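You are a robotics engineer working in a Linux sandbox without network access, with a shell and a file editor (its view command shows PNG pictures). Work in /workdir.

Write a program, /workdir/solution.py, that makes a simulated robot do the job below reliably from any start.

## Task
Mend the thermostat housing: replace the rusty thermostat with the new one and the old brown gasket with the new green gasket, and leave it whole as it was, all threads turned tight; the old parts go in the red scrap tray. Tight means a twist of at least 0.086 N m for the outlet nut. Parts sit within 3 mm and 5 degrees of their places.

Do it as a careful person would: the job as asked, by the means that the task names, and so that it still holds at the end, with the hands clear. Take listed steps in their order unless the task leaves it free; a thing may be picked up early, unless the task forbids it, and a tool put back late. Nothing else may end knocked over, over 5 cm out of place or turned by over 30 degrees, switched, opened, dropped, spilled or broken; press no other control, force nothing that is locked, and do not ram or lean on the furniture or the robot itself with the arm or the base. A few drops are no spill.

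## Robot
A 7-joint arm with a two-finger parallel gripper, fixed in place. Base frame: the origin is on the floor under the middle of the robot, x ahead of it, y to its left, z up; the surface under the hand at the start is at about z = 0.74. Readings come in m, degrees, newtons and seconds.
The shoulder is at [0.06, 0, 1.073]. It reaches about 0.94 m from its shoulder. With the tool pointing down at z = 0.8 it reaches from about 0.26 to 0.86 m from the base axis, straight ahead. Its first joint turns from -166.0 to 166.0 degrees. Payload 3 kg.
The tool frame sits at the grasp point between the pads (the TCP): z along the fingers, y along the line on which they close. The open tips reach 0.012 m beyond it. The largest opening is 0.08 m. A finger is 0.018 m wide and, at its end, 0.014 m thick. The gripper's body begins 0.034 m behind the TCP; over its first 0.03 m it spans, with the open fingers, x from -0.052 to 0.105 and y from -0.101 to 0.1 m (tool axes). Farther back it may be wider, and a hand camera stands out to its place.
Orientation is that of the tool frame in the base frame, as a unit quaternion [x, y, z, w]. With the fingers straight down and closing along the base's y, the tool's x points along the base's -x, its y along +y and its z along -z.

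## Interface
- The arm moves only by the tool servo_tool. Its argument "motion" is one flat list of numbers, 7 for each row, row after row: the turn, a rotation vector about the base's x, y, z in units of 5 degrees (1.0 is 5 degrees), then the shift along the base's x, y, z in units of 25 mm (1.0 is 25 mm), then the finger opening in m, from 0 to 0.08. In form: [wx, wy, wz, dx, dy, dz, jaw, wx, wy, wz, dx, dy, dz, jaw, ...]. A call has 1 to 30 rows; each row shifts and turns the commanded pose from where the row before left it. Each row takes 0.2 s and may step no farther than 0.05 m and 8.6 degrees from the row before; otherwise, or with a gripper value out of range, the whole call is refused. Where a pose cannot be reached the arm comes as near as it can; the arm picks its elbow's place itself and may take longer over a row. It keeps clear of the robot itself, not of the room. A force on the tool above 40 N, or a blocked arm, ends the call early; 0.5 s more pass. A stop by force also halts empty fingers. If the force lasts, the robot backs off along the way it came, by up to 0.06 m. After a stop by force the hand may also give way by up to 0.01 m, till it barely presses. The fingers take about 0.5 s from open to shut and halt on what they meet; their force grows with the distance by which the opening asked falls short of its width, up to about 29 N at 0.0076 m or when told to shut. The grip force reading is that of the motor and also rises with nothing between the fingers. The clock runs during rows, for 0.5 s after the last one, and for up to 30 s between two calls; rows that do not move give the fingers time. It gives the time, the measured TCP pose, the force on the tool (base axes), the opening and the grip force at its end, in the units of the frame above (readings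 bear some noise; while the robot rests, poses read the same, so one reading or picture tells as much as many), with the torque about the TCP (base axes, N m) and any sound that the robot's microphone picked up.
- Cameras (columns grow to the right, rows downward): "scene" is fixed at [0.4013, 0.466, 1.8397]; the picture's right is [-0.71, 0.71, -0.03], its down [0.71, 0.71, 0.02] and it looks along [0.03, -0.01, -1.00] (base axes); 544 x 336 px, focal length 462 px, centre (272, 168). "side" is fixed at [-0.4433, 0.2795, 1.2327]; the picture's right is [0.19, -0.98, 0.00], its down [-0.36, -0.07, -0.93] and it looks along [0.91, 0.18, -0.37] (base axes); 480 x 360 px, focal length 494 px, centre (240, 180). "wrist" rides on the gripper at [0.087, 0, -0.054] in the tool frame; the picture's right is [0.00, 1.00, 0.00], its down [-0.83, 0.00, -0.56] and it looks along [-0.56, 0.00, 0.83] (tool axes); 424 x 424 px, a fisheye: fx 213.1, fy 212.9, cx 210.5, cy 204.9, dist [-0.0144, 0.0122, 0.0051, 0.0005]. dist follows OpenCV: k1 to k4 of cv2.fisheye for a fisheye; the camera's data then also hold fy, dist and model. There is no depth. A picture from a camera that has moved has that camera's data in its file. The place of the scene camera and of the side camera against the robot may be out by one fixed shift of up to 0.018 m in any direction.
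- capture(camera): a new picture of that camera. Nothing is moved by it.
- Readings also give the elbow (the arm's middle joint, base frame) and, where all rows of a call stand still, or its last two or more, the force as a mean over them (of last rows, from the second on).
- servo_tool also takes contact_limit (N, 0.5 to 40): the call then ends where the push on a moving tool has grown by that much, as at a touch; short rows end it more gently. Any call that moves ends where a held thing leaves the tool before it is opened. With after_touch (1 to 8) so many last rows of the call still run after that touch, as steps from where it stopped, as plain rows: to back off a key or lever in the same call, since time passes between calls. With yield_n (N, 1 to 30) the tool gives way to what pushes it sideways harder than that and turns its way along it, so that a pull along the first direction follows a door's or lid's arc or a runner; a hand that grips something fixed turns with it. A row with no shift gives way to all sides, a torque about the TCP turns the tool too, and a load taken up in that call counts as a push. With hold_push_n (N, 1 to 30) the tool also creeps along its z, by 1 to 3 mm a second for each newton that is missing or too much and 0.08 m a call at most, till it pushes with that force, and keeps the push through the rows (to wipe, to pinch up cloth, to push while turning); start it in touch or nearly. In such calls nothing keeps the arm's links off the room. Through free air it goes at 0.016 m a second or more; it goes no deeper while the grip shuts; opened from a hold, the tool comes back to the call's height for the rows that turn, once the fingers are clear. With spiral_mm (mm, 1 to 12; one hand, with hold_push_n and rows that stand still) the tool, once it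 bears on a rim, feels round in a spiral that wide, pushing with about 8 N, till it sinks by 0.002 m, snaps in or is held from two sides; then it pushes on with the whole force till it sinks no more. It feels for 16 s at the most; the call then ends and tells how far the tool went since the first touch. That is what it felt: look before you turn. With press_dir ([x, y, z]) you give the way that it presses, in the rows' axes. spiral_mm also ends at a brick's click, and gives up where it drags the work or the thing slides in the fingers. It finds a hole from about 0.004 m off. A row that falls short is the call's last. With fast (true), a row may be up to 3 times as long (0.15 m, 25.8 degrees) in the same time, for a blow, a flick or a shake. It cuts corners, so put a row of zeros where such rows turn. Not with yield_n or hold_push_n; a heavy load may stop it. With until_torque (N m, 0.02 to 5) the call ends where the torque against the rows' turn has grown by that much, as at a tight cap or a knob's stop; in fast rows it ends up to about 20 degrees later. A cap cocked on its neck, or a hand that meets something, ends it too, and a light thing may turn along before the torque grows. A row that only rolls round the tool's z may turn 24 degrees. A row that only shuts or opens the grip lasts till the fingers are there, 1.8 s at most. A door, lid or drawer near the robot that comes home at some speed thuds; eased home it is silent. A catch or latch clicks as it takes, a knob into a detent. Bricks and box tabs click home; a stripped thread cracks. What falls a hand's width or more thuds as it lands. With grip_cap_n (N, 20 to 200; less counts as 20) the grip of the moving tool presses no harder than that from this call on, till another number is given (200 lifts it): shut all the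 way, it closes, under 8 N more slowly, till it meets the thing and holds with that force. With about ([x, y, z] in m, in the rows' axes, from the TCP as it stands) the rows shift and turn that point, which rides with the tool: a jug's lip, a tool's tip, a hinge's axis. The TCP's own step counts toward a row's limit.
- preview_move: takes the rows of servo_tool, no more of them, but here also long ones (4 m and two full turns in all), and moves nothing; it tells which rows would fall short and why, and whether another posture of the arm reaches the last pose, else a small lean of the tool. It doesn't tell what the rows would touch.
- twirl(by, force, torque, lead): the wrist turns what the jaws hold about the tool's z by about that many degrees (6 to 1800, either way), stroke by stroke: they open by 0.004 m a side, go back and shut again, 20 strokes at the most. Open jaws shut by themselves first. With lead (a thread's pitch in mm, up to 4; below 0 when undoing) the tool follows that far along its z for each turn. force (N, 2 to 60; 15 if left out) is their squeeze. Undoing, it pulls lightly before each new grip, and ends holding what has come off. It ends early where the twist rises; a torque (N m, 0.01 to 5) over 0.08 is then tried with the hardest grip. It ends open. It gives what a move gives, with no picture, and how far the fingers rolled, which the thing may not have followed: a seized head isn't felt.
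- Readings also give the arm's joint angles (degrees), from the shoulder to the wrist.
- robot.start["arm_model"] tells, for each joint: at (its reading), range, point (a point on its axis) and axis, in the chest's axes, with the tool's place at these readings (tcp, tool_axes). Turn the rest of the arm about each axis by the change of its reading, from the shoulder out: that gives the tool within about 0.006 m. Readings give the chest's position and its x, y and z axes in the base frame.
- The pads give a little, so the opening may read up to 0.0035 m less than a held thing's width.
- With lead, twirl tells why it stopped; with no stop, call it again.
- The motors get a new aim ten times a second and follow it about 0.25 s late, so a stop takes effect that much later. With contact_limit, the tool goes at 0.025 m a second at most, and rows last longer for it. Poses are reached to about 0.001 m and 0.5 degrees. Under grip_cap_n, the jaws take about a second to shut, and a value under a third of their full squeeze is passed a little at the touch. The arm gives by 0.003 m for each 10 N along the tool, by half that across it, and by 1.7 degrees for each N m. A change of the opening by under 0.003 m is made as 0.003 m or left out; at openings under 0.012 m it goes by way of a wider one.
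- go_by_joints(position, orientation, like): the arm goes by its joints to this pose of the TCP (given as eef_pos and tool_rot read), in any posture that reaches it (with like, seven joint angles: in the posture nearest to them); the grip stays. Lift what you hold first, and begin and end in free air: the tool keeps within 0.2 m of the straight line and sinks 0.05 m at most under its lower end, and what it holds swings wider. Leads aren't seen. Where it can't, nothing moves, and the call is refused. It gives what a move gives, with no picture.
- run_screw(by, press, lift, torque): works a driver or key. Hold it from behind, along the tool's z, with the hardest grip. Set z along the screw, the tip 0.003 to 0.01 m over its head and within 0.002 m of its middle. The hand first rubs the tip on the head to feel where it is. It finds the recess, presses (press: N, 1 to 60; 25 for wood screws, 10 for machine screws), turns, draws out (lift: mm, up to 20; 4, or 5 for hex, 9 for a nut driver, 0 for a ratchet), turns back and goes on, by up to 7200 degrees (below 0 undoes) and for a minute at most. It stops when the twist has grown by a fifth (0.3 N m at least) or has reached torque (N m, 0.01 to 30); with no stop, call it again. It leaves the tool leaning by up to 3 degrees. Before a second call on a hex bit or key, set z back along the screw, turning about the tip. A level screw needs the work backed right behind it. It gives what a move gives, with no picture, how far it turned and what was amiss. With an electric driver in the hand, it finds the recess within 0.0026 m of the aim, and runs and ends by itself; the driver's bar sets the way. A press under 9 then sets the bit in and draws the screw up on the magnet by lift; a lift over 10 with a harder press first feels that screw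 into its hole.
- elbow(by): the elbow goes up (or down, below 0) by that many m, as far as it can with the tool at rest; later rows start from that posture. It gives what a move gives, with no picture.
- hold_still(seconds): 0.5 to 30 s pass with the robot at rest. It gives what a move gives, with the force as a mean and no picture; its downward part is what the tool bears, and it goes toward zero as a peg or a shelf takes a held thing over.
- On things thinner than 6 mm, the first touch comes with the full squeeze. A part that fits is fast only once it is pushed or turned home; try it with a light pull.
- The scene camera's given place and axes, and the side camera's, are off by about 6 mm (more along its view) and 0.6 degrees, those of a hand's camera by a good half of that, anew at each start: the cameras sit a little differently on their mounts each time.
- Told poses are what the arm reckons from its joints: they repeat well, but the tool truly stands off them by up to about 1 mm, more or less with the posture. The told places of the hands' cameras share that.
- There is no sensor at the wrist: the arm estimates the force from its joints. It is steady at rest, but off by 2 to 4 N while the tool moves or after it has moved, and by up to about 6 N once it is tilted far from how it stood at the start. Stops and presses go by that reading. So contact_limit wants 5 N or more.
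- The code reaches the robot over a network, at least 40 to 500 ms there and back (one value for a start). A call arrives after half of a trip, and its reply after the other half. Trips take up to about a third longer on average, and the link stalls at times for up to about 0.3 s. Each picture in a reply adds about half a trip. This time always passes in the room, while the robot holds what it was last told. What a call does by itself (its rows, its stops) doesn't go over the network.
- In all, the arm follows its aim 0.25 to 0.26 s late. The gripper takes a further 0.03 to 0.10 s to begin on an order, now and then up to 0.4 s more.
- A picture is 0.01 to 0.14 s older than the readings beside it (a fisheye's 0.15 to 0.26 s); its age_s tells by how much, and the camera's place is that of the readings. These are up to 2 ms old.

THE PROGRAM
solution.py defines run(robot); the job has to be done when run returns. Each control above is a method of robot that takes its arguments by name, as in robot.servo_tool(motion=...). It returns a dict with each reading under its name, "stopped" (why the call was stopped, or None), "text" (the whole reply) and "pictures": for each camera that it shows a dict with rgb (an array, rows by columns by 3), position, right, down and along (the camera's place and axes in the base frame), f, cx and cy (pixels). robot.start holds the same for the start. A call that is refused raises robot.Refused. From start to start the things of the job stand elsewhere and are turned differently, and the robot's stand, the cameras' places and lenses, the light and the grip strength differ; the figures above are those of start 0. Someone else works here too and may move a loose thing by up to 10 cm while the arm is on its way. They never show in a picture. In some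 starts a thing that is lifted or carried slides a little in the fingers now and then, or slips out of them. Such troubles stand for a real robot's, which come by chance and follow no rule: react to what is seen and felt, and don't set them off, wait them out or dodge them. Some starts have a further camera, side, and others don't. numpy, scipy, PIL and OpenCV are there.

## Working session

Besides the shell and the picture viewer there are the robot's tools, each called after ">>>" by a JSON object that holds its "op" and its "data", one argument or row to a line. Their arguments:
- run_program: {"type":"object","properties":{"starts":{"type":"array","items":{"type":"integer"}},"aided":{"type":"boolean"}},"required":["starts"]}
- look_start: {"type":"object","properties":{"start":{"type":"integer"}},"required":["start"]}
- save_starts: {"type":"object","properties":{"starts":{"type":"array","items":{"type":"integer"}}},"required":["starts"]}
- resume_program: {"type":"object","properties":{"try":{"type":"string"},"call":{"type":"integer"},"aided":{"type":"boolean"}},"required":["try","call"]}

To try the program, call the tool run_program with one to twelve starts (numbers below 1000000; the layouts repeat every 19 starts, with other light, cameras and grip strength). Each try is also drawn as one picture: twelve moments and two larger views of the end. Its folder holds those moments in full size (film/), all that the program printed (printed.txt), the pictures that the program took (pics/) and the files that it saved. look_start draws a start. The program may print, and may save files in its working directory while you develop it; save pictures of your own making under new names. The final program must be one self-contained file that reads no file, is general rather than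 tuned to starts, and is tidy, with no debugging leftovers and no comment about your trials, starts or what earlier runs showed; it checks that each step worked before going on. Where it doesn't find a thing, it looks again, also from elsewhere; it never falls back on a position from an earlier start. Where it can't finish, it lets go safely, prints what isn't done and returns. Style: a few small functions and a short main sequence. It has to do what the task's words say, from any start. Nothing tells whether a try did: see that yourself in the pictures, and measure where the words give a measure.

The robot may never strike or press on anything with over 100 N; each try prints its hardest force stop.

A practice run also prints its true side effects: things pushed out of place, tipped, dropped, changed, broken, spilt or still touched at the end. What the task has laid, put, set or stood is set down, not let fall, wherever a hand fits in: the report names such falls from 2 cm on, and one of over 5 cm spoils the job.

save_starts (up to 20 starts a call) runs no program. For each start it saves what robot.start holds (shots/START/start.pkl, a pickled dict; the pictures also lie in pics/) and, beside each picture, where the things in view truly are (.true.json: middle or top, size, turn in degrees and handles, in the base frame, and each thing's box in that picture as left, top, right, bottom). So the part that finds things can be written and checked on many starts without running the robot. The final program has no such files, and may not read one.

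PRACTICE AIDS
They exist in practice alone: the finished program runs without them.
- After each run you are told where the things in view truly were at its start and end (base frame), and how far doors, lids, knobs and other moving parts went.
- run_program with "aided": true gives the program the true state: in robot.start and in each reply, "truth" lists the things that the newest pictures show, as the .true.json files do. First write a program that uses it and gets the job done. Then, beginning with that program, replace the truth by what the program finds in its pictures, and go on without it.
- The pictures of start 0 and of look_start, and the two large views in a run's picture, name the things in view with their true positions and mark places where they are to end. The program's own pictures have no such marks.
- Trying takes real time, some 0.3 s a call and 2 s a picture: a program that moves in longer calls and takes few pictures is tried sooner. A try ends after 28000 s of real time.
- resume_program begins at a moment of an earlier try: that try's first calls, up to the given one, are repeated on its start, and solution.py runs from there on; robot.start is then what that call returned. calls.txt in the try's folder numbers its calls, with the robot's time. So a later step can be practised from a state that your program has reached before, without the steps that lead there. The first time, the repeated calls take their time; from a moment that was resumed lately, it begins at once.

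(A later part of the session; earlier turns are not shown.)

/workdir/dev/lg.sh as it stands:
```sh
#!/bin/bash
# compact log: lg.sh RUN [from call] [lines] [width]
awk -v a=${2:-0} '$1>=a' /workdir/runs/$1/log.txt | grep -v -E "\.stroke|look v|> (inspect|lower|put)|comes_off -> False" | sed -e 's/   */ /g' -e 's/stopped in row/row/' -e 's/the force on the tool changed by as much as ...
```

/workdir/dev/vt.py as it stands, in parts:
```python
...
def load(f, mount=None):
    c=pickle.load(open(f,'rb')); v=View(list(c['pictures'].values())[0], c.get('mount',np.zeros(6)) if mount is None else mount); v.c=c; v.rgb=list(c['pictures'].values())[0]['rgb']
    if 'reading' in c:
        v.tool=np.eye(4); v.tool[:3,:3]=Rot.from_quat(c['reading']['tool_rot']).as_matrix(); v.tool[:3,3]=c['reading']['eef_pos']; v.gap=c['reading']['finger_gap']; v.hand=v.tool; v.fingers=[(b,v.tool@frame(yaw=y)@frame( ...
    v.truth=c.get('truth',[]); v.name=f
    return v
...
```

>>> {"op": "run_program", "data": {
  "starts": [4,17,6,8,13,14,15,16,19,20,21,22],
  "aided": true
}}

```text
start 4: the program ran to its end; ended at 1446 s after 908 calls; force stops 0; side effects: none; picture: runs/016_start4/film.png
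truly, at the start (base frame, m): new thermostat middle [0.747, 0.337, 0.765], turned -12.0 degrees; new green gasket middle [0.651, 0.241, 0.749], turned -86.0 degrees; water outlet middle [0.445, 0.516, 0.85], turned -45.0 degrees; outlet nut middle [0.409, 0.553, 0.829], turned -45.0 degrees; outlet nut middle [0.482, 0.479, 0.829], turned -45.0 degrees; rusty thermostat middle [0.445, 0.516, 0.805], turned -45.0 degrees; old brown gasket middle [0.438, 0.509, 0.819], turned -45.0 degrees; red scrap tray inside top [0.24, 0.721, 0.744], turned -45.0 degrees; red scrap tray middle [0.24, 0.721, 0.755], turned -45.0 degrees
truly, at the end (base frame, m): new thermostat middle [0.446, 0.516, 0.805], turned 135.0 degrees; new green gasket middle [0.439, 0.508, 0.819], turned -45.0 degrees; water outlet middle [0.445, 0.515, 0.85], turned -45.0 degrees; outlet nut middle [0.409, 0.553, 0.829], turned 10.0 degrees; outlet nut middle [0.482, 0.479, 0.829], turned 12.0 degrees; rusty thermostat middle [0.231, 0.681, 0.769], turned -60.0 degrees; old brown gasket middle [0.209, 0.752, 0.753], turned 60.0 degrees; red scrap tray inside top [0.241, 0.722, 0.744], turned -45.0 degrees; red scrap tray middle [0.241, 0.722, 0.755], turned -45.0 degrees
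The thermostat and the gasket are replaced, both nuts are tight and the old parts lie in the tray.

start 17: the program ran to its end; ended at 1374 s after 878 calls; force stops 0; side effects: none; picture: runs/016_start17/film.png
truly, at the start (base frame, m): new thermostat middle [0.386, 0.463, 0.765], turned -60.0 degrees; new green gasket middle [0.706, 0.55, 0.749], turned 7.0 degrees; water outlet middle [0.41, 0.622, 0.85], turned -45.0 degrees; outlet nut middle [0.373, 0.659, 0.829], turned -45.0 degrees; outlet nut middle [0.447, 0.585, 0.829], turned -45.0 degrees; old brown gasket middle [0.403, 0.615, 0.819], turned -45.0 degrees; red scrap tray inside top [0.205, 0.827, 0.744], turned -45.0 degrees
truly, at the end (base frame, m): new thermostat middle [0.411, 0.622, 0.805], turned -45.0 degrees; new green gasket middle [0.404, 0.615, 0.819], turned -45.0 degrees; water outlet middle [0.41, 0.622, 0.85], turned -45.0 degrees; outlet nut middle [0.373, 0.659, 0.829], turned 74.0 degrees; outlet nut middle [0.447, 0.585, 0.829], turned 14.0 degrees; rusty thermostat middle [0.278, 0.807, 0.769], turned -90.0 degrees; old brown gasket middle [0.206, 0.828, 0.753], turned 30.0 degrees; red scrap tray inside top [0.205, 0.828, 0.744], turned -45.0 degrees; red scrap tray middle [0.205, 0.828, 0.755], turned -45.0 degrees; leaflet middle [0.547, 0.887, 0.873], turned -64.0 degrees; thermostat rest middle [0.516, 0.46, 0.756], turned -45.0 degrees
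The thermostat and the gasket are replaced, both nuts are tight and the old parts lie in the tray.

start 6: the program ran to its end; ended at 1130 s after 731 calls; force stops 0; side effects: none; picture: runs/016_start6/film.png
truly, at the start (base frame, m): new thermostat middle [0.655, 0.535, 0.765], turned -138.0 degrees; new green gasket middle [0.578, 0.189, 0.749], turned 114.0 degrees; water outlet middle [0.445, 0.516, 0.85], turned -45.0 degrees; outlet nut middle [0.409, 0.553, 0.829], turned -45.0 degrees; outlet nut middle [0.482, 0.479, 0.829], turned -45.0 degrees; rusty thermostat middle [0.445, 0.516, 0.805], turned -45.0 degrees; old brown gasket middle [0.438, 0.509, 0.819], turned -45.0 degrees; red scrap tray inside top [0.24, 0.721, 0.744], turned -45.0 degrees; thermostat rest middle [0.552, 0.354, 0.756], turned -45.0 degrees
truly, at the end (base frame, m): new thermostat middle [0.446, 0.516, 0.805], turned -45.0 degrees; new green gasket middle [0.438, 0.509, 0.819], turned -45.0 degrees; water outlet middle [0.445, 0.516, 0.85], turned -45.0 degrees; outlet nut middle [0.409, 0.553, 0.829], turned 15.0 degrees; outlet nut middle [0.378, 0.469, 0.746], turned 24.0 degrees; rusty thermostat middle [0.281, 0.731, 0.769], turned -120.0 degrees; old brown gasket middle [0.21, 0.752, 0.753], turned -90.0 degrees; red scrap tray inside top [0.24, 0.722, 0.744], turned -45.0 degrees; thermostat rest middle [0.552, 0.354, 0.756], turned -45.0 degrees; red scrap tray middle [0.24, 0.722, 0.755], turned -45.0 degrees
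Stopped: the right nut lies where the hand cannot take it. Not done: fit and tighten the right nut; leave the old gasket in the tray; leave the rusty thermostat in the tray

start 8: the program ran to its end; ended at 1445 s after 913 calls; force stops 0; side effects: none; picture: runs/016_start8/film.png
truly, at the start (base frame, m): new thermostat middle [0.645, -0.177, 0.765], turned -118.0 degrees; new green gasket middle [0.417, -0.301, 0.749], turned 104.0 degrees; water outlet middle [0.58, 0.0, 0.85], turned -90.0 degrees; outlet nut middle [0.58, 0.052, 0.829], turned -90.0 degrees; outlet nut middle [0.58, -0.052, 0.829], turned -90.0 degrees; old brown gasket middle [0.569, 0.0, 0.819], turned -90.0 degrees; red scrap tray inside top [0.58, 0.29, 0.744], turned -90.0 degrees; thermostat rest middle [0.54, -0.19, 0.756], turned -90.0 degrees
truly, at the end (base frame, m): new thermostat middle [0.58, 0.001, 0.805], turned -90.0 degrees; new green gasket middle [0.57, -0.001, 0.819], turned -90.0 degrees; water outlet middle [0.579, 0.0, 0.85], turned -90.0 degrees; outlet nut middle [0.58, 0.052, 0.829], turned 31.0 degrees; outlet nut middle [0.58, -0.052, 0.829], turned 32.0 degrees; rusty thermostat middle [0.616, 0.268, 0.769], turned -150.0 degrees; old brown gasket middle [0.58, 0.334, 0.753], turned -30.0 degrees; red scrap tray inside top [0.58, 0.29, 0.744], turned -90.0 degrees; red scrap tray middle [0.58, 0.29, 0.755], turned -90.0 degrees; leaflet middle [0.905, 0.137, 0.873], turned -83.0 degrees
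The thermostat and the gasket are replaced, both nuts are tight and the old parts lie in the tray.

start 13: the program ran to its end; ended at 1361 s after 838 calls; force stops 0; side effects: none; picture: runs/016_start13/film.png
truly, at the start (base frame, m): new thermostat middle [0.598, 0.478, 0.765], turned 88.0 degrees; new green gasket middle [0.671, 0.303, 0.749], turned 42.0 degrees; water outlet middle [0.445, 0.516, 0.85], turned -45.0 degrees; outlet nut middle [0.409, 0.553, 0.829], turned -45.0 degrees; outlet nut middle [0.482, 0.479, 0.829], turned -45.0 degrees; rusty thermostat middle [0.445, 0.516, 0.805], turned -45.0 degrees; old brown gasket middle [0.438, 0.509, 0.819], turned -45.0 degrees; red scrap tray inside top [0.24, 0.721, 0.744], turned -45.0 degrees
truly, at the end (base frame, m): new thermostat middle [0.446, 0.516, 0.805], turned 135.0 degrees; new green gasket middle [0.438, 0.509, 0.819], turned -45.0 degrees; water outlet middle [0.446, 0.516, 0.85], turned -45.0 degrees; outlet nut middle [0.409, 0.553, 0.829], turned 9.0 degrees; outlet nut middle [0.482, 0.479, 0.829], turned 10.0 degrees; rusty thermostat middle [0.241, 0.721, 0.769], turned -150.0 degrees; old brown gasket middle [0.267, 0.584, 0.771], turned 69.0 degrees; red scrap tray inside top [0.24, 0.722, 0.744], turned -45.0 degrees; red scrap tray middle [0.24, 0.722, 0.755], turned -45.0 degrees; thermostat rest middle [0.552, 0.354, 0.756], turned -45.0 degrees
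Stopped: the old gasket lies where the hand cannot take it. Not done: leave the old gasket in the tray; leave the rusty thermostat in the tray

start 14: the program ran to its end; ended at 2945 s after 2021 calls; force stops 0; side effects: none; picture: runs/016_start14/film.png
truly, at the start (base frame, m): new thermostat middle [0.636, 0.485, 0.765], turned -63.0 degrees; new green gasket middle [0.76, 0.32, 0.749], turned -107.0 degrees; water outlet middle [0.481, 0.552, 0.85], turned -45.0 degrees; outlet nut middle [0.444, 0.588, 0.829], turned -45.0 degrees; outlet nut middle [0.518, 0.515, 0.829], turned -45.0 degrees; old brown gasket middle [0.473, 0.544, 0.819], turned -45.0 degrees; red scrap tray inside top [0.276, 0.757, 0.744], turned -45.0 degrees
truly, at the end (base frame, m): new thermostat middle [0.481, 0.551, 0.805], turned -45.0 degrees; new green gasket middle [0.474, 0.544, 0.819], turned -45.0 degrees; water outlet middle [0.481, 0.551, 0.85], turned -45.0 degrees; outlet nut middle [0.444, 0.588, 0.829], turned 13.0 degrees; outlet nut middle [0.518, 0.515, 0.829], turned 13.0 degrees; rusty thermostat middle [0.263, 0.75, 0.769], turned 1.0 degrees; old brown gasket middle [0.31, 0.41, 0.749], turned 30.0 degrees; red scrap tray inside top [0.276, 0.757, 0.744], turned -45.0 degrees; thermostat rest middle [0.587, 0.389, 0.756], turned -45.0 degrees
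Stopped: the old gasket does not go down into its place. Not done: leave the old gasket in the tray; leave the rusty thermostat in the tray

start 15: the program ran to its end; ended at 1417 s after 860 calls; force stops 0; side effects: none; picture: runs/016_start15/film.png
truly, at the start (base frame, m): new thermostat middle [0.41, 0.248, 0.765], turned -43.0 degrees; new green gasket middle [0.652, 0.23, 0.749], turned 118.0 degrees; water outlet middle [0.445, 0.516, 0.85], turned -45.0 degrees; outlet nut middle [0.409, 0.553, 0.829], turned -45.0 degrees; outlet nut middle [0.482, 0.479, 0.829], turned -45.0 degrees; old brown gasket middle [0.438, 0.509, 0.819], turned -45.0 degrees; red scrap tray inside top [0.24, 0.721, 0.744], turned -45.0 degrees; thermostat rest middle [0.552, 0.354, 0.756], turned -45.0 degrees
truly, at the end (base frame, m): new thermostat middle [0.446, 0.517, 0.805], turned -46.0 degrees; new green gasket middle [0.438, 0.509, 0.819], turned -45.0 degrees; water outlet middle [0.446, 0.516, 0.85], turned -45.0 degrees; outlet nut middle [0.409, 0.553, 0.829], turned 71.0 degrees; outlet nut middle [0.482, 0.479, 0.829], turned 13.0 degrees; rusty thermostat middle [0.282, 0.732, 0.769], turned -30.0 degrees; old brown gasket middle [0.21, 0.752, 0.753], turned -90.0 degrees; red scrap tray inside top [0.24, 0.721, 0.744], turned -45.0 degrees; red scrap tray middle [0.24, 0.721, 0.755], turned -45.0 degrees; leaflet middle [0.633, 0.698, 0.873], turned -34.0 degrees
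The thermostat and the gasket are replaced, both nuts are tight and the old parts lie in the tray.

start 16: the program ran to its end; ended at 947 s after 546 calls; force stops 0; side effects: none; picture: runs/016_start16/film.png
truly, at the start (base frame, m): new thermostat middle [0.598, 0.467, 0.765], turned -174.0 degrees; new green gasket middle [0.556, 0.195, 0.749], turned -55.0 degrees; water outlet middle [0.445, 0.516, 0.85], turned -45.0 degrees; outlet nut middle [0.409, 0.553, 0.829], turned -45.0 degrees; outlet nut middle [0.482, 0.479, 0.829], turned -45.0 degrees; old brown gasket middle [0.438, 0.509, 0.819], turned -45.0 degrees; red scrap tray inside top [0.24, 0.721, 0.744], turned -45.0 degrees; thermostat rest middle [0.552, 0.354, 0.756], turned -45.0 degrees
truly, at the end (base frame, m): new thermostat middle [0.446, 0.516, 0.805], turned 135.0 degrees; new green gasket middle [0.439, 0.508, 0.819], turned -45.0 degrees; water outlet middle [0.446, 0.516, 0.85], turned -45.0 degrees; outlet nut middle [0.383, 0.482, 0.747], turned 34.0 degrees; outlet nut middle [0.26, 0.417, 0.746], turned 29.0 degrees; rusty thermostat middle [0.283, 0.732, 0.769], turned -30.0 degrees; old brown gasket middle [0.21, 0.752, 0.753], turned -90.0 degrees; red scrap tray inside top [0.241, 0.722, 0.744], turned -45.0 degrees; thermostat rest middle [0.552, 0.354, 0.756], turned -45.0 degrees; red scrap tray middle [0.241, 0.722, 0.755], turned -45.0 degrees; leaflet middle [0.632, 0.713, 0.873], turned -50.0 degrees
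Stopped: the left nut lies where the hand cannot take it. Not done: fit and tighten the left nut; fit and tighten the right nut; leave the old gasket in the tray; leave the rusty thermostat in the tray

start 19: the program ran to its end; ended at 1443 s after 941 calls; force stops 1, the hardest at 40 N; side effects: none; picture: runs/016_start19/film.png
truly, at the start (base frame, m): new thermostat middle [0.335, 0.357, 0.765], turned 130.0 degrees; new green gasket middle [0.65, 0.204, 0.749], turned 30.0 degrees; water outlet middle [0.481, 0.481, 0.85], turned -45.0 degrees; outlet nut middle [0.444, 0.518, 0.829], turned -45.0 degrees; outlet nut middle [0.518, 0.444, 0.829], turned -45.0 degrees; rusty thermostat middle [0.481, 0.481, 0.805], turned -45.0 degrees; old brown gasket middle [0.473, 0.473, 0.819], turned -45.0 degrees; red scrap tray inside top [0.276, 0.686, 0.744], turned -45.0 degrees; thermostat rest middle [0.587, 0.318, 0.756], turned -45.0 degrees
truly, at the end (base frame, m): new thermostat middle [0.481, 0.481, 0.805], turned -45.0 degrees; new green gasket middle [0.473, 0.474, 0.819], turned -45.0 degrees; water outlet middle [0.481, 0.481, 0.85], turned -45.0 degrees; outlet nut middle [0.444, 0.518, 0.829], turned 16.0 degrees; outlet nut middle [0.518, 0.444, 0.829], turned 17.0 degrees; rusty thermostat middle [0.294, 0.642, 0.769], turned -90.0 degrees; old brown gasket middle [0.245, 0.717, 0.753], turned 30.0 degrees; red scrap tray inside top [0.276, 0.686, 0.744], turned -45.0 degrees; red scrap tray middle [0.276, 0.686, 0.755], turned -45.0 degrees; leaflet middle [0.634, 0.681, 0.873], turned -33.0 degrees
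The thermostat and the gasket are replaced, both nuts are tight and the old parts lie in the tray.

start 20: the program ran to its end; ended at 1407 s after 873 calls; force stops 0; side effects: none; picture: runs/016_start20/film.png
truly, at the start (base frame, m): new thermostat middle [0.735, -0.228, 0.765], turned 168.0 degrees; new green gasket middle [0.562, -0.385, 0.749], turned -90.0 degrees; water outlet middle [0.63, -0.05, 0.85], turned -90.0 degrees; outlet nut middle [0.63, 0.002, 0.829], turned -90.0 degrees; outlet nut middle [0.63, -0.102, 0.829], turned -90.0 degrees; rusty thermostat middle [0.63, -0.05, 0.805], turned -90.0 degrees; old brown gasket middle [0.619, -0.05, 0.819], turned -90.0 degrees; red scrap tray inside top [0.63, 0.24, 0.744], turned -90.0 degrees
truly, at the end (base frame, m): new thermostat middle [0.63, -0.05, 0.805], turned -90.0 degrees; new green gasket middle [0.62, -0.051, 0.819], turned -90.0 degrees; water outlet middle [0.63, -0.05, 0.85], turned -90.0 degrees; outlet nut middle [0.63, 0.002, 0.829], turned -88.0 degrees; outlet nut middle [0.63, -0.102, 0.829], turned -29.0 degrees; rusty thermostat middle [0.667, 0.219, 0.769], turned -120.0 degrees; old brown gasket middle [0.631, 0.284, 0.753], turned -31.0 degrees; red scrap tray inside top [0.63, 0.24, 0.744], turned -90.0 degrees; red scrap tray middle [0.63, 0.24, 0.755], turned -90.0 degrees; leaflet middle [0.872, 0.075, 0.873], turned -99.0 degrees
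The thermostat and the gasket are replaced, both nuts are tight and the old parts lie in the tray.

start 21: the program ran to its end; ended at 1723 s after 959 calls; force stops 0; side effects: none; picture: runs/016_start21/film.png
truly, at the start (base frame, m): new thermostat middle [0.342, 0.596, 0.765], turned -6.0 degrees; new green gasket middle [0.572, 0.244, 0.749], turned -57.0 degrees; water outlet middle [0.481, 0.622, 0.85], turned -45.0 degrees; outlet nut middle [0.444, 0.659, 0.829], turned -45.0 degrees; outlet nut middle [0.518, 0.585, 0.829], turned -45.0 degrees; old brown gasket middle [0.473, 0.615, 0.819], turned -45.0 degrees; red scrap tray inside top [0.276, 0.827, 0.744], turned -45.0 degrees; thermostat rest middle [0.587, 0.46, 0.756], turned -45.0 degrees
truly, at the end (base frame, m): new thermostat middle [0.481, 0.622, 0.805], turned -45.0 degrees; new green gasket middle [0.474, 0.615, 0.819], turned -45.0 degrees; water outlet middle [0.481, 0.622, 0.85], turned 134.0 degrees; outlet nut middle [0.444, 0.659, 0.829], turned 137.0 degrees; outlet nut middle [0.518, 0.585, 0.829], turned 16.0 degrees; rusty thermostat middle [0.297, 0.755, 0.769], turned -150.0 degrees; old brown gasket middle [0.276, 0.827, 0.753], turned 30.0 degrees; red scrap tray inside top [0.276, 0.828, 0.744], turned -45.0 degrees; red scrap tray middle [0.276, 0.828, 0.755], turned -45.0 degrees
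The thermostat and the gasket are replaced, both nuts are tight and the old parts lie in the tray.

start 22: the program ran to its end; ended at 32 s after 13 calls; force stops 0; side effects: none; picture: runs/016_start22/film.png
truly, at the start (base frame, m): new thermostat middle [0.489, 0.448, 0.765], turned 19.0 degrees; new green gasket middle [0.82, 0.154, 0.749], turned -150.0 degrees; water outlet middle [0.587, 0.516, 0.85], turned -45.0 degrees; outlet nut middle [0.55, 0.553, 0.829], turned -45.0 degrees; outlet nut middle [0.624, 0.479, 0.829], turned -45.0 degrees; old brown gasket middle [0.579, 0.509, 0.819], turned -45.0 degrees; red scrap tray inside top [0.382, 0.721, 0.744], turned -45.0 degrees
truly, at the end (base frame, m): new thermostat middle [0.489, 0.448, 0.765], turned 19.0 degrees; new green gasket middle [0.82, 0.154, 0.749], turned -150.0 degrees; water outlet middle [0.587, 0.516, 0.85], turned -45.0 degrees; outlet nut middle [0.55, 0.553, 0.829], turned -45.0 degrees; outlet nut middle [0.624, 0.479, 0.829], turned -45.0 degrees; old brown gasket middle [0.579, 0.509, 0.819], turned -45.0 degrees; red scrap tray inside top [0.382, 0.721, 0.744], turned -45.0 degrees
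Stopped: the arm fell short of its goal. Not done: take off the left nut; take off the right nut; take off the water outlet; take out the old gasket; take out the rusty thermostat; fit the new thermostat; fit the new gasket; fit the water outlet; fit and tighten the left nut; fit and tighten the right nut; leave the old gasket in the tray; leave the rusty thermostat in the tray
```

```bash
cd /workdir; for s in 4 17 6 8 13 14 15 16 19 20 21 22; do echo "== $s"; grep -E "! (pick|put|lower|unscrew|start_thread|run_down|survey|search|shed|find_h)|> search|force:" runs/016_start$s/log.txt | sed -e 's/   */ /g' | cut -c1-150 | head -14; done; cat runs/016_start22/log.txt | cut -c1-260
```

```text
== 4
 320 543.0 > search old_gasket [0.4458 0.5159 0.8101]
 521 863.3 ! lower Mishap the part slipped out of the fingers
 521 863.3 ! put Mishap the part slipped out of the fingers
 524 867.2 > search water_outlet [0.2301 0.5341 0.8556]
== 17
== 6
 707 1090.7 ! lower Mishap the part slipped out of the fingers
 707 1090.7 ! start_thread Mishap the part slipped out of the fingers
 710 1093.8 > search right_nut [0.3946 0.472 0.9334]
== 8
 119 216.7 force: [0.5791, 0.0536, 0.8476] [3.7, 0.0, -14.1]
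 123 221.9 force: [0.5792, 0.0535, 0.8484] [1.7, -1.4, -14.2]
 229 400.2 force: [0.5807, -0.0529, 0.8476] [4.3, -0.9, -14.4]
 237 410.9 force: [0.5805, -0.0525, 0.8476] [4.3, 0.6, -15.8]
 241 416.2 force: [0.5804, -0.0529, 0.8481] [4.4, -0.4, -14.5]
 569 932.2 ! pick Mishap the fingers missed the left nut
 611 991.8 force: [0.5809, 0.0539, 0.8496] [4.2, 0.3, -14.2]
 762 1218.0 force: [0.5784, -0.0539, 0.8487] [1.9, -2.6, -14.1]
== 13
 241 426.4 force: [0.4835, 0.479, 0.8485] [1.6, 2.5, -14.8]
 328 568.3 > search old_gasket [0.446 0.516 0.8096]
== 14
 318 530.7 > search old_gasket [0.4804 0.5513 0.8097]
 364 656.5 ! search Stuck the old gasket was not found
 865 1401.8 > search old_gasket [0.4804 0.5513 0.7397]
 952 1520.0 ! put Mishap the old gasket does not go down into its place
1050 1650.6 ! put Mishap the old gasket does not go down into its place
1144 1775.9 ! put Mishap the old gasket does not go down into its place
1243 1906.0 ! put Mishap the old gasket does not go down into its place
1341 2035.0 ! put Mishap the old gasket does not go down into its place
1437 2161.8 ! put Mishap the old gasket does not go down into its place
1534 2290.8 ! put Mishap the old gasket does not go down into its place
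1634 2421.8 ! put Mishap the old gasket does not go down into its place
1719 2542.4 ! put Mishap the old gasket does not go down into its place
1814 2670.7 ! put Mishap the old gasket does not go down into its place
1911 2798.2 ! put Mishap the old gasket does not go down into its place
== 15
 232 412.7 force: [0.4833, 0.479, 0.8481] [-1.6, 0.5, -14.1]
== 16
 131 258.1 ! lower Mishap the part slipped out of the fingers
 131 258.1 ! put Mishap the part slipped out of the fingers
 134 261.9 > search left_nut [0.3576 0.4325 0.8802]
== 19
 334 540.5 ! pick Mishap stopped in row 1: the force on the tool passed its limit at 40 N (the readings are from after the stop); the commanded pose i
 448 709.6 > search new_thermostat [0.3348 0.356 0.7397]
== 20
== 21
 54 124.1 force: [0.4499, 0.6568, 0.8431] [15.4, 5.8, 1.7]
 58 132.6 force: [0.4492, 0.6568, 0.8432] [14.3, 4.4, 2.4]
 132 281.4 ! lower Mishap the part slipped out of the fingers
 132 281.4 ! put Mishap the part slipped out of the fingers
 135 286.3 > search left_nut [0.3966 0.4238 0.7851]
 530 981.2 ! lower Mishap the part slipped out of the fingers
 530 981.2 ! put Mishap the part slipped out of the fingers
 533 985.5 > search water_outlet [0.226 0.6321 0.8514]
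 614 1129.9 force: [0.4436, 0.6597, 0.8475] [10.4, 18.9, -2.9]
 615 1131.0 force: [0.4436, 0.6596, 0.8476] [11.0, 19.5, -4.6]
 620 1138.3 force: [0.4443, 0.657, 0.849] [12.9, 19.1, -0.8]
 623 1143.8 force: [0.4445, 0.6568, 0.8483] [14.6, 19.2, -0.4]
 626 1150.3 force: [0.4447, 0.6564, 0.8479] [14.6, 17.9, 0.6]
 629 1156.0 force: [0.4445, 0.6564, 0.8478] [15.2, 21.1, -0.5]
== 22
 11 30.2 ! find_housing Mishap the arm fell short of its goal
 11 30.2 ! survey Mishap the arm fell short of its goal
   0    0.0  > survey 
   0    0.0   > find_housing 
   0    0.0    = sightings  housing [v-1] -> [[0.2615 <620.6 460.7 740.0 y45.6 t0.6>]] (0.2s)
   0    0.0    = sightings  housing [v-1] -> [[0.1349 <586.2 512.0 739.8 y163.3 t0.2>]] (0.1s)
   0    0.0    = sightings  housing [v-1] -> [[0.3347 <589.4 514.9 740.0 y46.0 t0.7>]] (0.1s)
   4    9.7    look v0 <579.5 0.5 1040.1 y-179.9 t179.8> gap 0.08
   4    9.7    = sightings  housing [v0] -> [] (0.1s)
   7   16.7    look v1 <412.7 407.5 1040.1 y-130.8 t179.8> gap 0.08
   7   16.7    = sightings  housing [v1] -> [[0.1176 <580.0 507.0 740.1 y80.0 t0.1>]] (0.1s)
  10   23.9    look v2 <5.2 580.0 1040.2 y-85.1 t179.6> gap 0.08
  10   23.9    = sightings  housing [v2] -> [] (0.0s)
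  11   30.2      stop:  [0.1942, 0.1184, 1.04] F [-1.6, 0.1, 0.9] gap 0.08 out of reach, approached as far as the arm can: row 27 (row 27: the arm would meet the robot's body; short by 0.016 m and 2.0 degrees)
  11   30.2   ! find_housing Mishap the arm fell short of its goal
  11   30.2  ! survey Mishap the arm fell short of its goal
  11   30.2  > withdraw 
  13   32.1  end
```

```bash
cd /workdir; cat dev/vt.py; python - <<'E'
import glob,pickle,re,numpy as np,os
for run in sorted(glob.glob('runs/01[456]_start*')):
    n=0; prev={}
    while os.path.exists(f'{run}/v{n}.pkl'):
        d=pickle.load(open(f'{run}/v{n}.pkl','rb')); n+=1
        if n==1 and run.endswith('016_start4'): print(d['truth'][:2])
    
E
```

```text
import pickle, glob, os, sys
for f in ('a_geom','b_vision','c_shapes','d_arm','e_bench','f_job'):
    if os.path.exists(f'/workdir/src/{f}.py'): exec(open(f'/workdir/src/{f}.py').read())
np.set_printoptions(precision=2, suppress=True, linewidth=170)
def load(f, mount=None):
    c=pickle.load(open(f,'rb')); v=View(list(c['pictures'].values())[0], c.get('mount',np.zeros(6)) if mount is None else mount); v.c=c; v.rgb=list(c['pictures'].values())[0]['rgb']
    if 'reading' in c:
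        v.tool=np.eye(4); v.tool[:3,:3]=Rot.from_quat(c['reading']['tool_rot']).as_matrix(); v.tool[:3,3]=c['reading']['eef_pos']; v.gap=c['reading']['finger_gap']; v.hand=v.tool; v.fingers=[(b,v.tool@frame(yaw=y)@frame((0,v.gap/2,0))) for y in (0,180) for b in FINGER_SHADOW] if v.dist is not None else []; v.open&=~v.covered(v.fingers)
    v.truth=c.get('truth',[]); v.name=f
    return v
def truth(v,name): return [t for t in v.truth if t['name']==name]
def true_housing(v):
    t=truth(v,'thermostat rest')[0]; ang=t['yaw']+90; u=heading(ang); w=heading(ang+90)
    c=np.array(t['centre'])+0.04*u+0.19*w
    return frame(round(c@u,2)*u+round(c@w,2)*w+0.74*UP, ang)
def draw(v, items, scale=3, crop=None, edges=0):
    im=cv2.resize(v.rgb.astype(np.uint8)[...,::-1],None,fx=scale,fy=scale,interpolation=cv2.INTER_CUBIC)
    allp=[]
    for it in items:
        shape,pose=it[:2]
        p,px,n,sh,_=edge_points(v,shape,inverse(v.pose)@pose,[*v.fingers,*(it[2] if len(it)>2 else ())])
        allp.append(px)
        for q in px: cv2.circle(im,tuple((((q+0.5)*scale-0.5)*16).astype(int)),16,(0,0,255),-1,cv2.LINE_AA,4)
        if edges:
            o,s=find_edges(v,px,n,sh,edges)
            for q,ss in zip(px+o[:,None]*n,s):
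                if ss>0.15: cv2.circle(im,tuple((((q+0.5)*scale-0.5)*16).astype(int)),12,(0,255,0),-1,cv2.LINE_AA,4)
    if crop is not None:
        if np.isscalar(crop):
            a=np.vstack(allp); c=(a.min(0)+a.max(0))/2 if len(a) else np.array([212,212]); c=np.clip(c,crop/2,np.array(v.rgb.shape[1::-1])-crop/2); crop=[int(c[0]-crop/2),int(c[1]-crop/2)]+[int(c[0]-crop/2)+crop,int(c[1]-crop/2)+crop]
        im=im[int(crop[1]*scale):int(crop[3]*scale),int(crop[0]*scale):int(crop[2]*scale)]
    return np.ascontiguousarray(im)
def tile(ims,cols,out='/workdir/tmp/m.png'):
    h=max(i.shape[0] for i in ims); w=max(i.shape[1] for i in ims)
    ims=[cv2.copyMakeBorder(i,0,h-i.shape[0],0,w-i.shape[1],0) for i in ims]
    while len(ims)%cols: ims.append(ims[0]*0)
    cv2.imwrite(out,np.vstack([np.hstack(ims[i:i+cols]) for i in range(0,len(ims),cols)]))
def ortho(v,pose,half,res,grid=10):
    xs=np.arange(-half[0],half[0],res); ys=np.arange(-half[1],half[1],res)
    X,Y=np.meshgrid(xs,ys[::-1]); px=v.project(apply(pose,MM*np.c_[X.ravel(),Y.ravel(),0*X.ravel()])).reshape(*X.shape,2).astype(np.float32)
    im=cv2.remap(v.rgb.astype(np.uint8)[...,::-1].copy(),px[...,0],px[...,1],cv2.INTER_CUBIC)
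    if grid:
        for x in np.arange(-(half[0]//grid)*grid,half[0],grid):
            for y in np.arange(-(half[1]//grid)*grid,half[1],grid):
                cv2.circle(im,(int(round((x+half[0])/res)),int(round((half[1]-y)/res))-1),2 if x==0 or y==0 else 1,(0,0,255),-1)
    return im
from scipy.spatial import cKDTree
def shape_ba(items, P, sig, reaches=(8,5,3,2,2), verbose=True):
    """items: list of (view, fn(P)->(shape, to_camera, screens), keys it depends on). P dict of floats; sig dict of prior sigmas for free keys."""
    keys=list(sig); P0=dict(P); idx={k:i for i,k in enumerate(keys)}
    for reach in reaches:
        A=np.diag([1/sig[k]**2 for k in keys]); b=np.array([(P[k]-P0[k])/sig[k]**2 for k in keys]); tot=[]; Js=[]
        for v,fn,ks in items:
            shape,T,scr=fn(P)
            p,px,n,sh,_=edge_points(v,shape,T,scr)
            if len(px)<3: continue
            o,s=find_edges(v,px,n,sh,reach); found=px+o[:,None]*n
            J=np.zeros((len(px),len(keys)))
            for k in ks:
                if k not in idx: continue
                h=min(0.02*sig[k],0.05); Q=dict(P); Q[k]+=h
                s2,T2,scr2=fn(Q); _,px2,n2,_,_=edge_points(v,s2,T2,scr2)
                if len(px2)==len(px): d=((px2-px)*n).sum(1)
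                else:
                    dd,j=cKDTree(px2).query(px); d=((px2[j]-px)*unit(n+n2[j])).sum(1)*(dd<1.5)
                J[:,idx[k]]=np.where(np.abs(d)<0.5,d,0)/h
            Js.append(J); tot.append(np.c_[-o,s])
        J=np.vstack(Js); r,tr=np.vstack(tot).T; step=np.zeros(len(keys))
        for w in np.geomspace(reach,reach/4,5):
            wt=tr/(1+((r+J@step)/w)**2)**2
            step=-np.linalg.solve(J.T@(J*wt[:,None])+A,J.T@(wt*r)+b)
        for k in keys: P[k]+=step[idx[k]]
        e=r+J@step
        if verbose: print('reach',reach,'n',len(r),'good',((np.abs(e)<1)&(tr>0.2)).mean().round(2),'mad',np.median(np.abs(e[tr>0.2])).round(3))
    return P
THINGS={t.name:t for t in [HOUSING,OUTLET,OLD_GASKET,NEW_GASKET,OLD_THERMOSTAT,NEW_THERMOSTAT,*NUTS.values(),TRAY,REST,LEAFLET]}
class FakeRobot:
    def __init__(s,reading=None):
        s.start=pickle.load(open('/workdir/shots/0/start.pkl','rb'))
        if reading: s.start.update(reading)
def bench_of(v):
    b=Bench(FakeRobot(v.c['reading'])); b.mount=v.c['mount']; b.table=v.c['table']; b.places={THINGS[k]:p for k,p in v.c['places'].items()}
    f=os.path.dirname(v.name)+'/bench.pkl'
    if os.path.exists(f):
        d=pickle.load(open(f,'rb')); b.bare,b.corner=d['bare'],d['corner']
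    return b
def P(x): return '<%.1f %.1f %.1f y%.1f t%.1f>' % (*(x[:3, 3] * 1000), bearing(x[:3, 0]), tilt(x))
[{'name': 'new thermostat', 'centre': [0.747, 0.337, 0.765], 'size': [0.054, 0.054, 0.051], 'yaw': -12.0, 'tilt': 0, 'foot_top_z': [0.74, 0.791]}, {'name': 'new green gasket', 'centre': [0.651, 0.241, 0.749], 'size': [0.128, 0.093, 0.018], 'yaw': -86.0, 'tilt': 0, 'foot_top_z': [0.74, 0.758]}]
```

```bash
cd /workdir; echo 6; dev/lg.sh 016_start6 685 40; echo; echo 16;  dev/lg.sh 016_start16 120 24; dev/lg.sh 016_start16 530 20
```

```text
6
 691 1067.0 = sightings right_nut [v69 v70] <220.1 459.1 740.2 y179.8 t0.0> 0.06 -> [[0.9734 <220.2 459.0 740.3 y-179.9 t0.1>] [0.9303 <220.2 459.0 740.4 y-173.9 t0.4>] [0.9302 <220.2 459.0 
 691 1067.0 = inspect -> <220.2 459.0 740.2 y-179.9 t0.0> (0.5s)
 691 1067.0 = strokes_up -1 -> None (0.5s)
 691 1067.0 = plan_pick right_nut -> [0.08768 <221.8 459.0 758.1 y0.1 t165.0> 0.04591] (0.1s)
 691 1067.0 > pick right_nut <221.8 459.0 758.1 y0.1 t165.0> 
 705 1084.3 in_hand match 0.86 shift [-0.3 0.3 -0.1] turn [-0. -0. -0.]
 706 1086.2 > start_thread -1
 707 1090.7 stop: row 12: the held thing left the tool; the commanded pose is [0.3946, 0.472, 0.9334] F [-1.0, 0.0, -1.5] gap 0.0 heard: thud
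 707 1090.7 ! lower Mishap the part slipped out of the fingers
 707 1090.7 ! start_thread Mishap the part slipped out of the fingers
 707 1090.7 ! fit_nut Mishap the part slipped out of the fingers
 707 1090.7 > recover 
 710 1093.8 > search right_nut [0.3946 0.472 0.9334]
 716 1104.5 = sightings right_nut [v72 v73] -> [[0.9013 <378.9 468.9 739.5 y-1.4 t0.1>] [0.8647 <378.9 468.8 739.5 y25.3 t0.4>] [0.851 <378.6 468.6 746.3 y-156.7 t179.7>] [0.8469 <378.6 468.
 722 1116.5 = sightings right_nut [v74 v75] <378.9 468.9 739.5 y-1.4 t0.1> 0.06 -> [[0.9524 <378.8 468.8 739.9 y-2.9 t0.5>] [0.9226 <378.8 468.8 739.9 y-3.0 t0.5>] [0.8999 <378.8 468.8 739.9
 722 1116.5 = inspect -> <378.7 468.8 740.2 y-2.9 t0.0> (0.9s)
 722 1116.5 = search -> <378.7 468.8 740.2 y-2.9 t0.0> (4.9s)
 722 1116.5 > fit_nut -1
 729 1125.3 = sightings right_nut [v76 v77] <378.7 468.8 740.2 y-2.9 t0.0> 0.06 -> [[0.9654 <378.7 468.8 740.1 y-3.8 t0.4>] [0.8997 <378.7 468.8 740.1 y35.6 t0.2>] [0.8997 <378.7 468.8 740.1
 729 1125.3 = inspect -> <378.7 468.8 740.2 y-3.8 t0.0> (1.1s)
 729 1125.3 = strokes_up -1 -> None (1.1s)
 729 1125.3 = plan_pick right_nut -> None (0.1s)
 729 1125.3 = plan_pick right_nut -> None (1.1s)
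 729 1125.3 ! fit_nut Stuck the right nut lies where the hand cannot take it
 729 1125.3 > withdraw 
 731 1130.0 end

16
 122 241.0 = comes_off -> False (0.0s)
 126 246.8 = comes_off -> False (0.0s)
 129 251.3 = comes_off -> True (0.0s)
 131 258.1 stop: row 16: the held thing left the tool; the commanded pose is [0.3576, 0.4325, 0.8802] F [1.2, 2.0, -1.3] gap 0.0 heard: thud
 131 258.1 ! lower Mishap the part slipped out of the fingers
 131 258.1 ! put Mishap the part slipped out of the fingers
 131 258.1 ! take_off_nut Mishap the part slipped out of the fingers
 131 258.1 > recover 
 134 261.9 > search left_nut [0.3576 0.4325 0.8802]
 140 270.8 = sightings left_nut [v10 v11] -> [[0.8452 <386.4 477.0 746.7 y-123.5 t99.5>] [0.8452 <386.4 477.0 746.7 y-123.4 t99.6>] [0.742 <386.6 485.4 746.6 y-23.5 t101.7>] [0.7314 <382.6 4
 146 286.7 = sightings left_nut [v12 v13] <386.4 477.0 746.7 y-123.5 t99.5> 0.06 -> [[0.8824 <386.5 477.0 747.5 y-125.5 t98.8>] [0.8624 <386.5 477.0 747.8 y-121.9 t100.4>] [0.8624 <386.5 477
 146 286.7 = inspect -> <386.5 477.0 747.5 y-125.5 t98.8> (1.7s)
 146 286.7 = search -> <386.5 477.0 747.5 y-125.5 t98.8> (3.9s)
 146 286.7 > take_off_nut 1
 153 299.2 = sightings left_nut [v14 v15] <386.5 477.0 747.5 y-125.5 t98.8> 0.06 -> [[0.8529 <386.5 477.1 747.6 y-126.8 t98.7>] [0.824 <386.5 477.1 747.6 y-126.5 t98.8>] [0.824 <386.5 477.1 
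 153 299.2 = inspect -> <386.5 477.1 747.6 y-126.8 t98.7> (1.3s)
 153 299.2 = strokes_up 1 -> None (1.3s)
 153 299.2 = take_off_nut -> True (1.3s)
 153 299.2 > take_off_nut -1
 160 308.9 = sightings right_nut [v16 v17] <482.1 478.8 822.7 y44.9 t0.0> 0.06 -> [[0.9498 <482.1 479.2 822.4 y44.2 t0.6>] [0.9198 <482.1 479.2 822.4 y44.2 t0.6>] [0.429 <484.2 474.4 839.6 y
 160 308.9 = inspect -> <482.1 479.2 822.4 y44.2 t0.0> (0.7s)
 160 308.9 = strokes_up -1 -> 0 (0.7s)
 160 308.9 > unscrew -1 0
 236 442.3 = comes_off -> False (0.0s)
 530 917.0 > fit water_outlet
 537 926.0 = sightings water_outlet [v65 v66] <445.8 516.0 812.1 y45.1 t0.2> 0.06 -> [[0.6307 <445.0 515.7 813.0 y46.1 t0.6>] [0.6007 <445.0 515.7 813.0 y46.1 t0.6>] [0.4817 <445.6 515.4 813
 537 926.0 = inspect -> <445.3 515.7 813.0 y46.1 t0.0> (1.7s)
 537 926.0 = fit -> True (1.7s)
 537 926.0 > fit_nut 1
 544 941.9 = sightings left_nut [v67 v68] <386.5 477.1 747.6 y-126.8 t98.7> 0.06 -> [[0.8464 <386.4 477.2 747.5 y-126.3 t99.7>] [0.8141 <386.4 477.2 747.6 y-125.3 t100.0>] [0.81 <386.4 477.2
 544 941.9 = inspect -> <386.4 477.2 747.5 y-126.3 t99.7> (1.8s)
 544 941.9 = strokes_up 1 -> None (1.8s)
 544 941.9 = plan_pick left_nut -> None (0.0s)
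 544 941.9 = plan_pick left_nut -> None (0.5s)
 544 941.9 ! fit_nut Stuck the left nut lies where the hand cannot take it
 544 941.9 > withdraw 
 546 946.5 end
```

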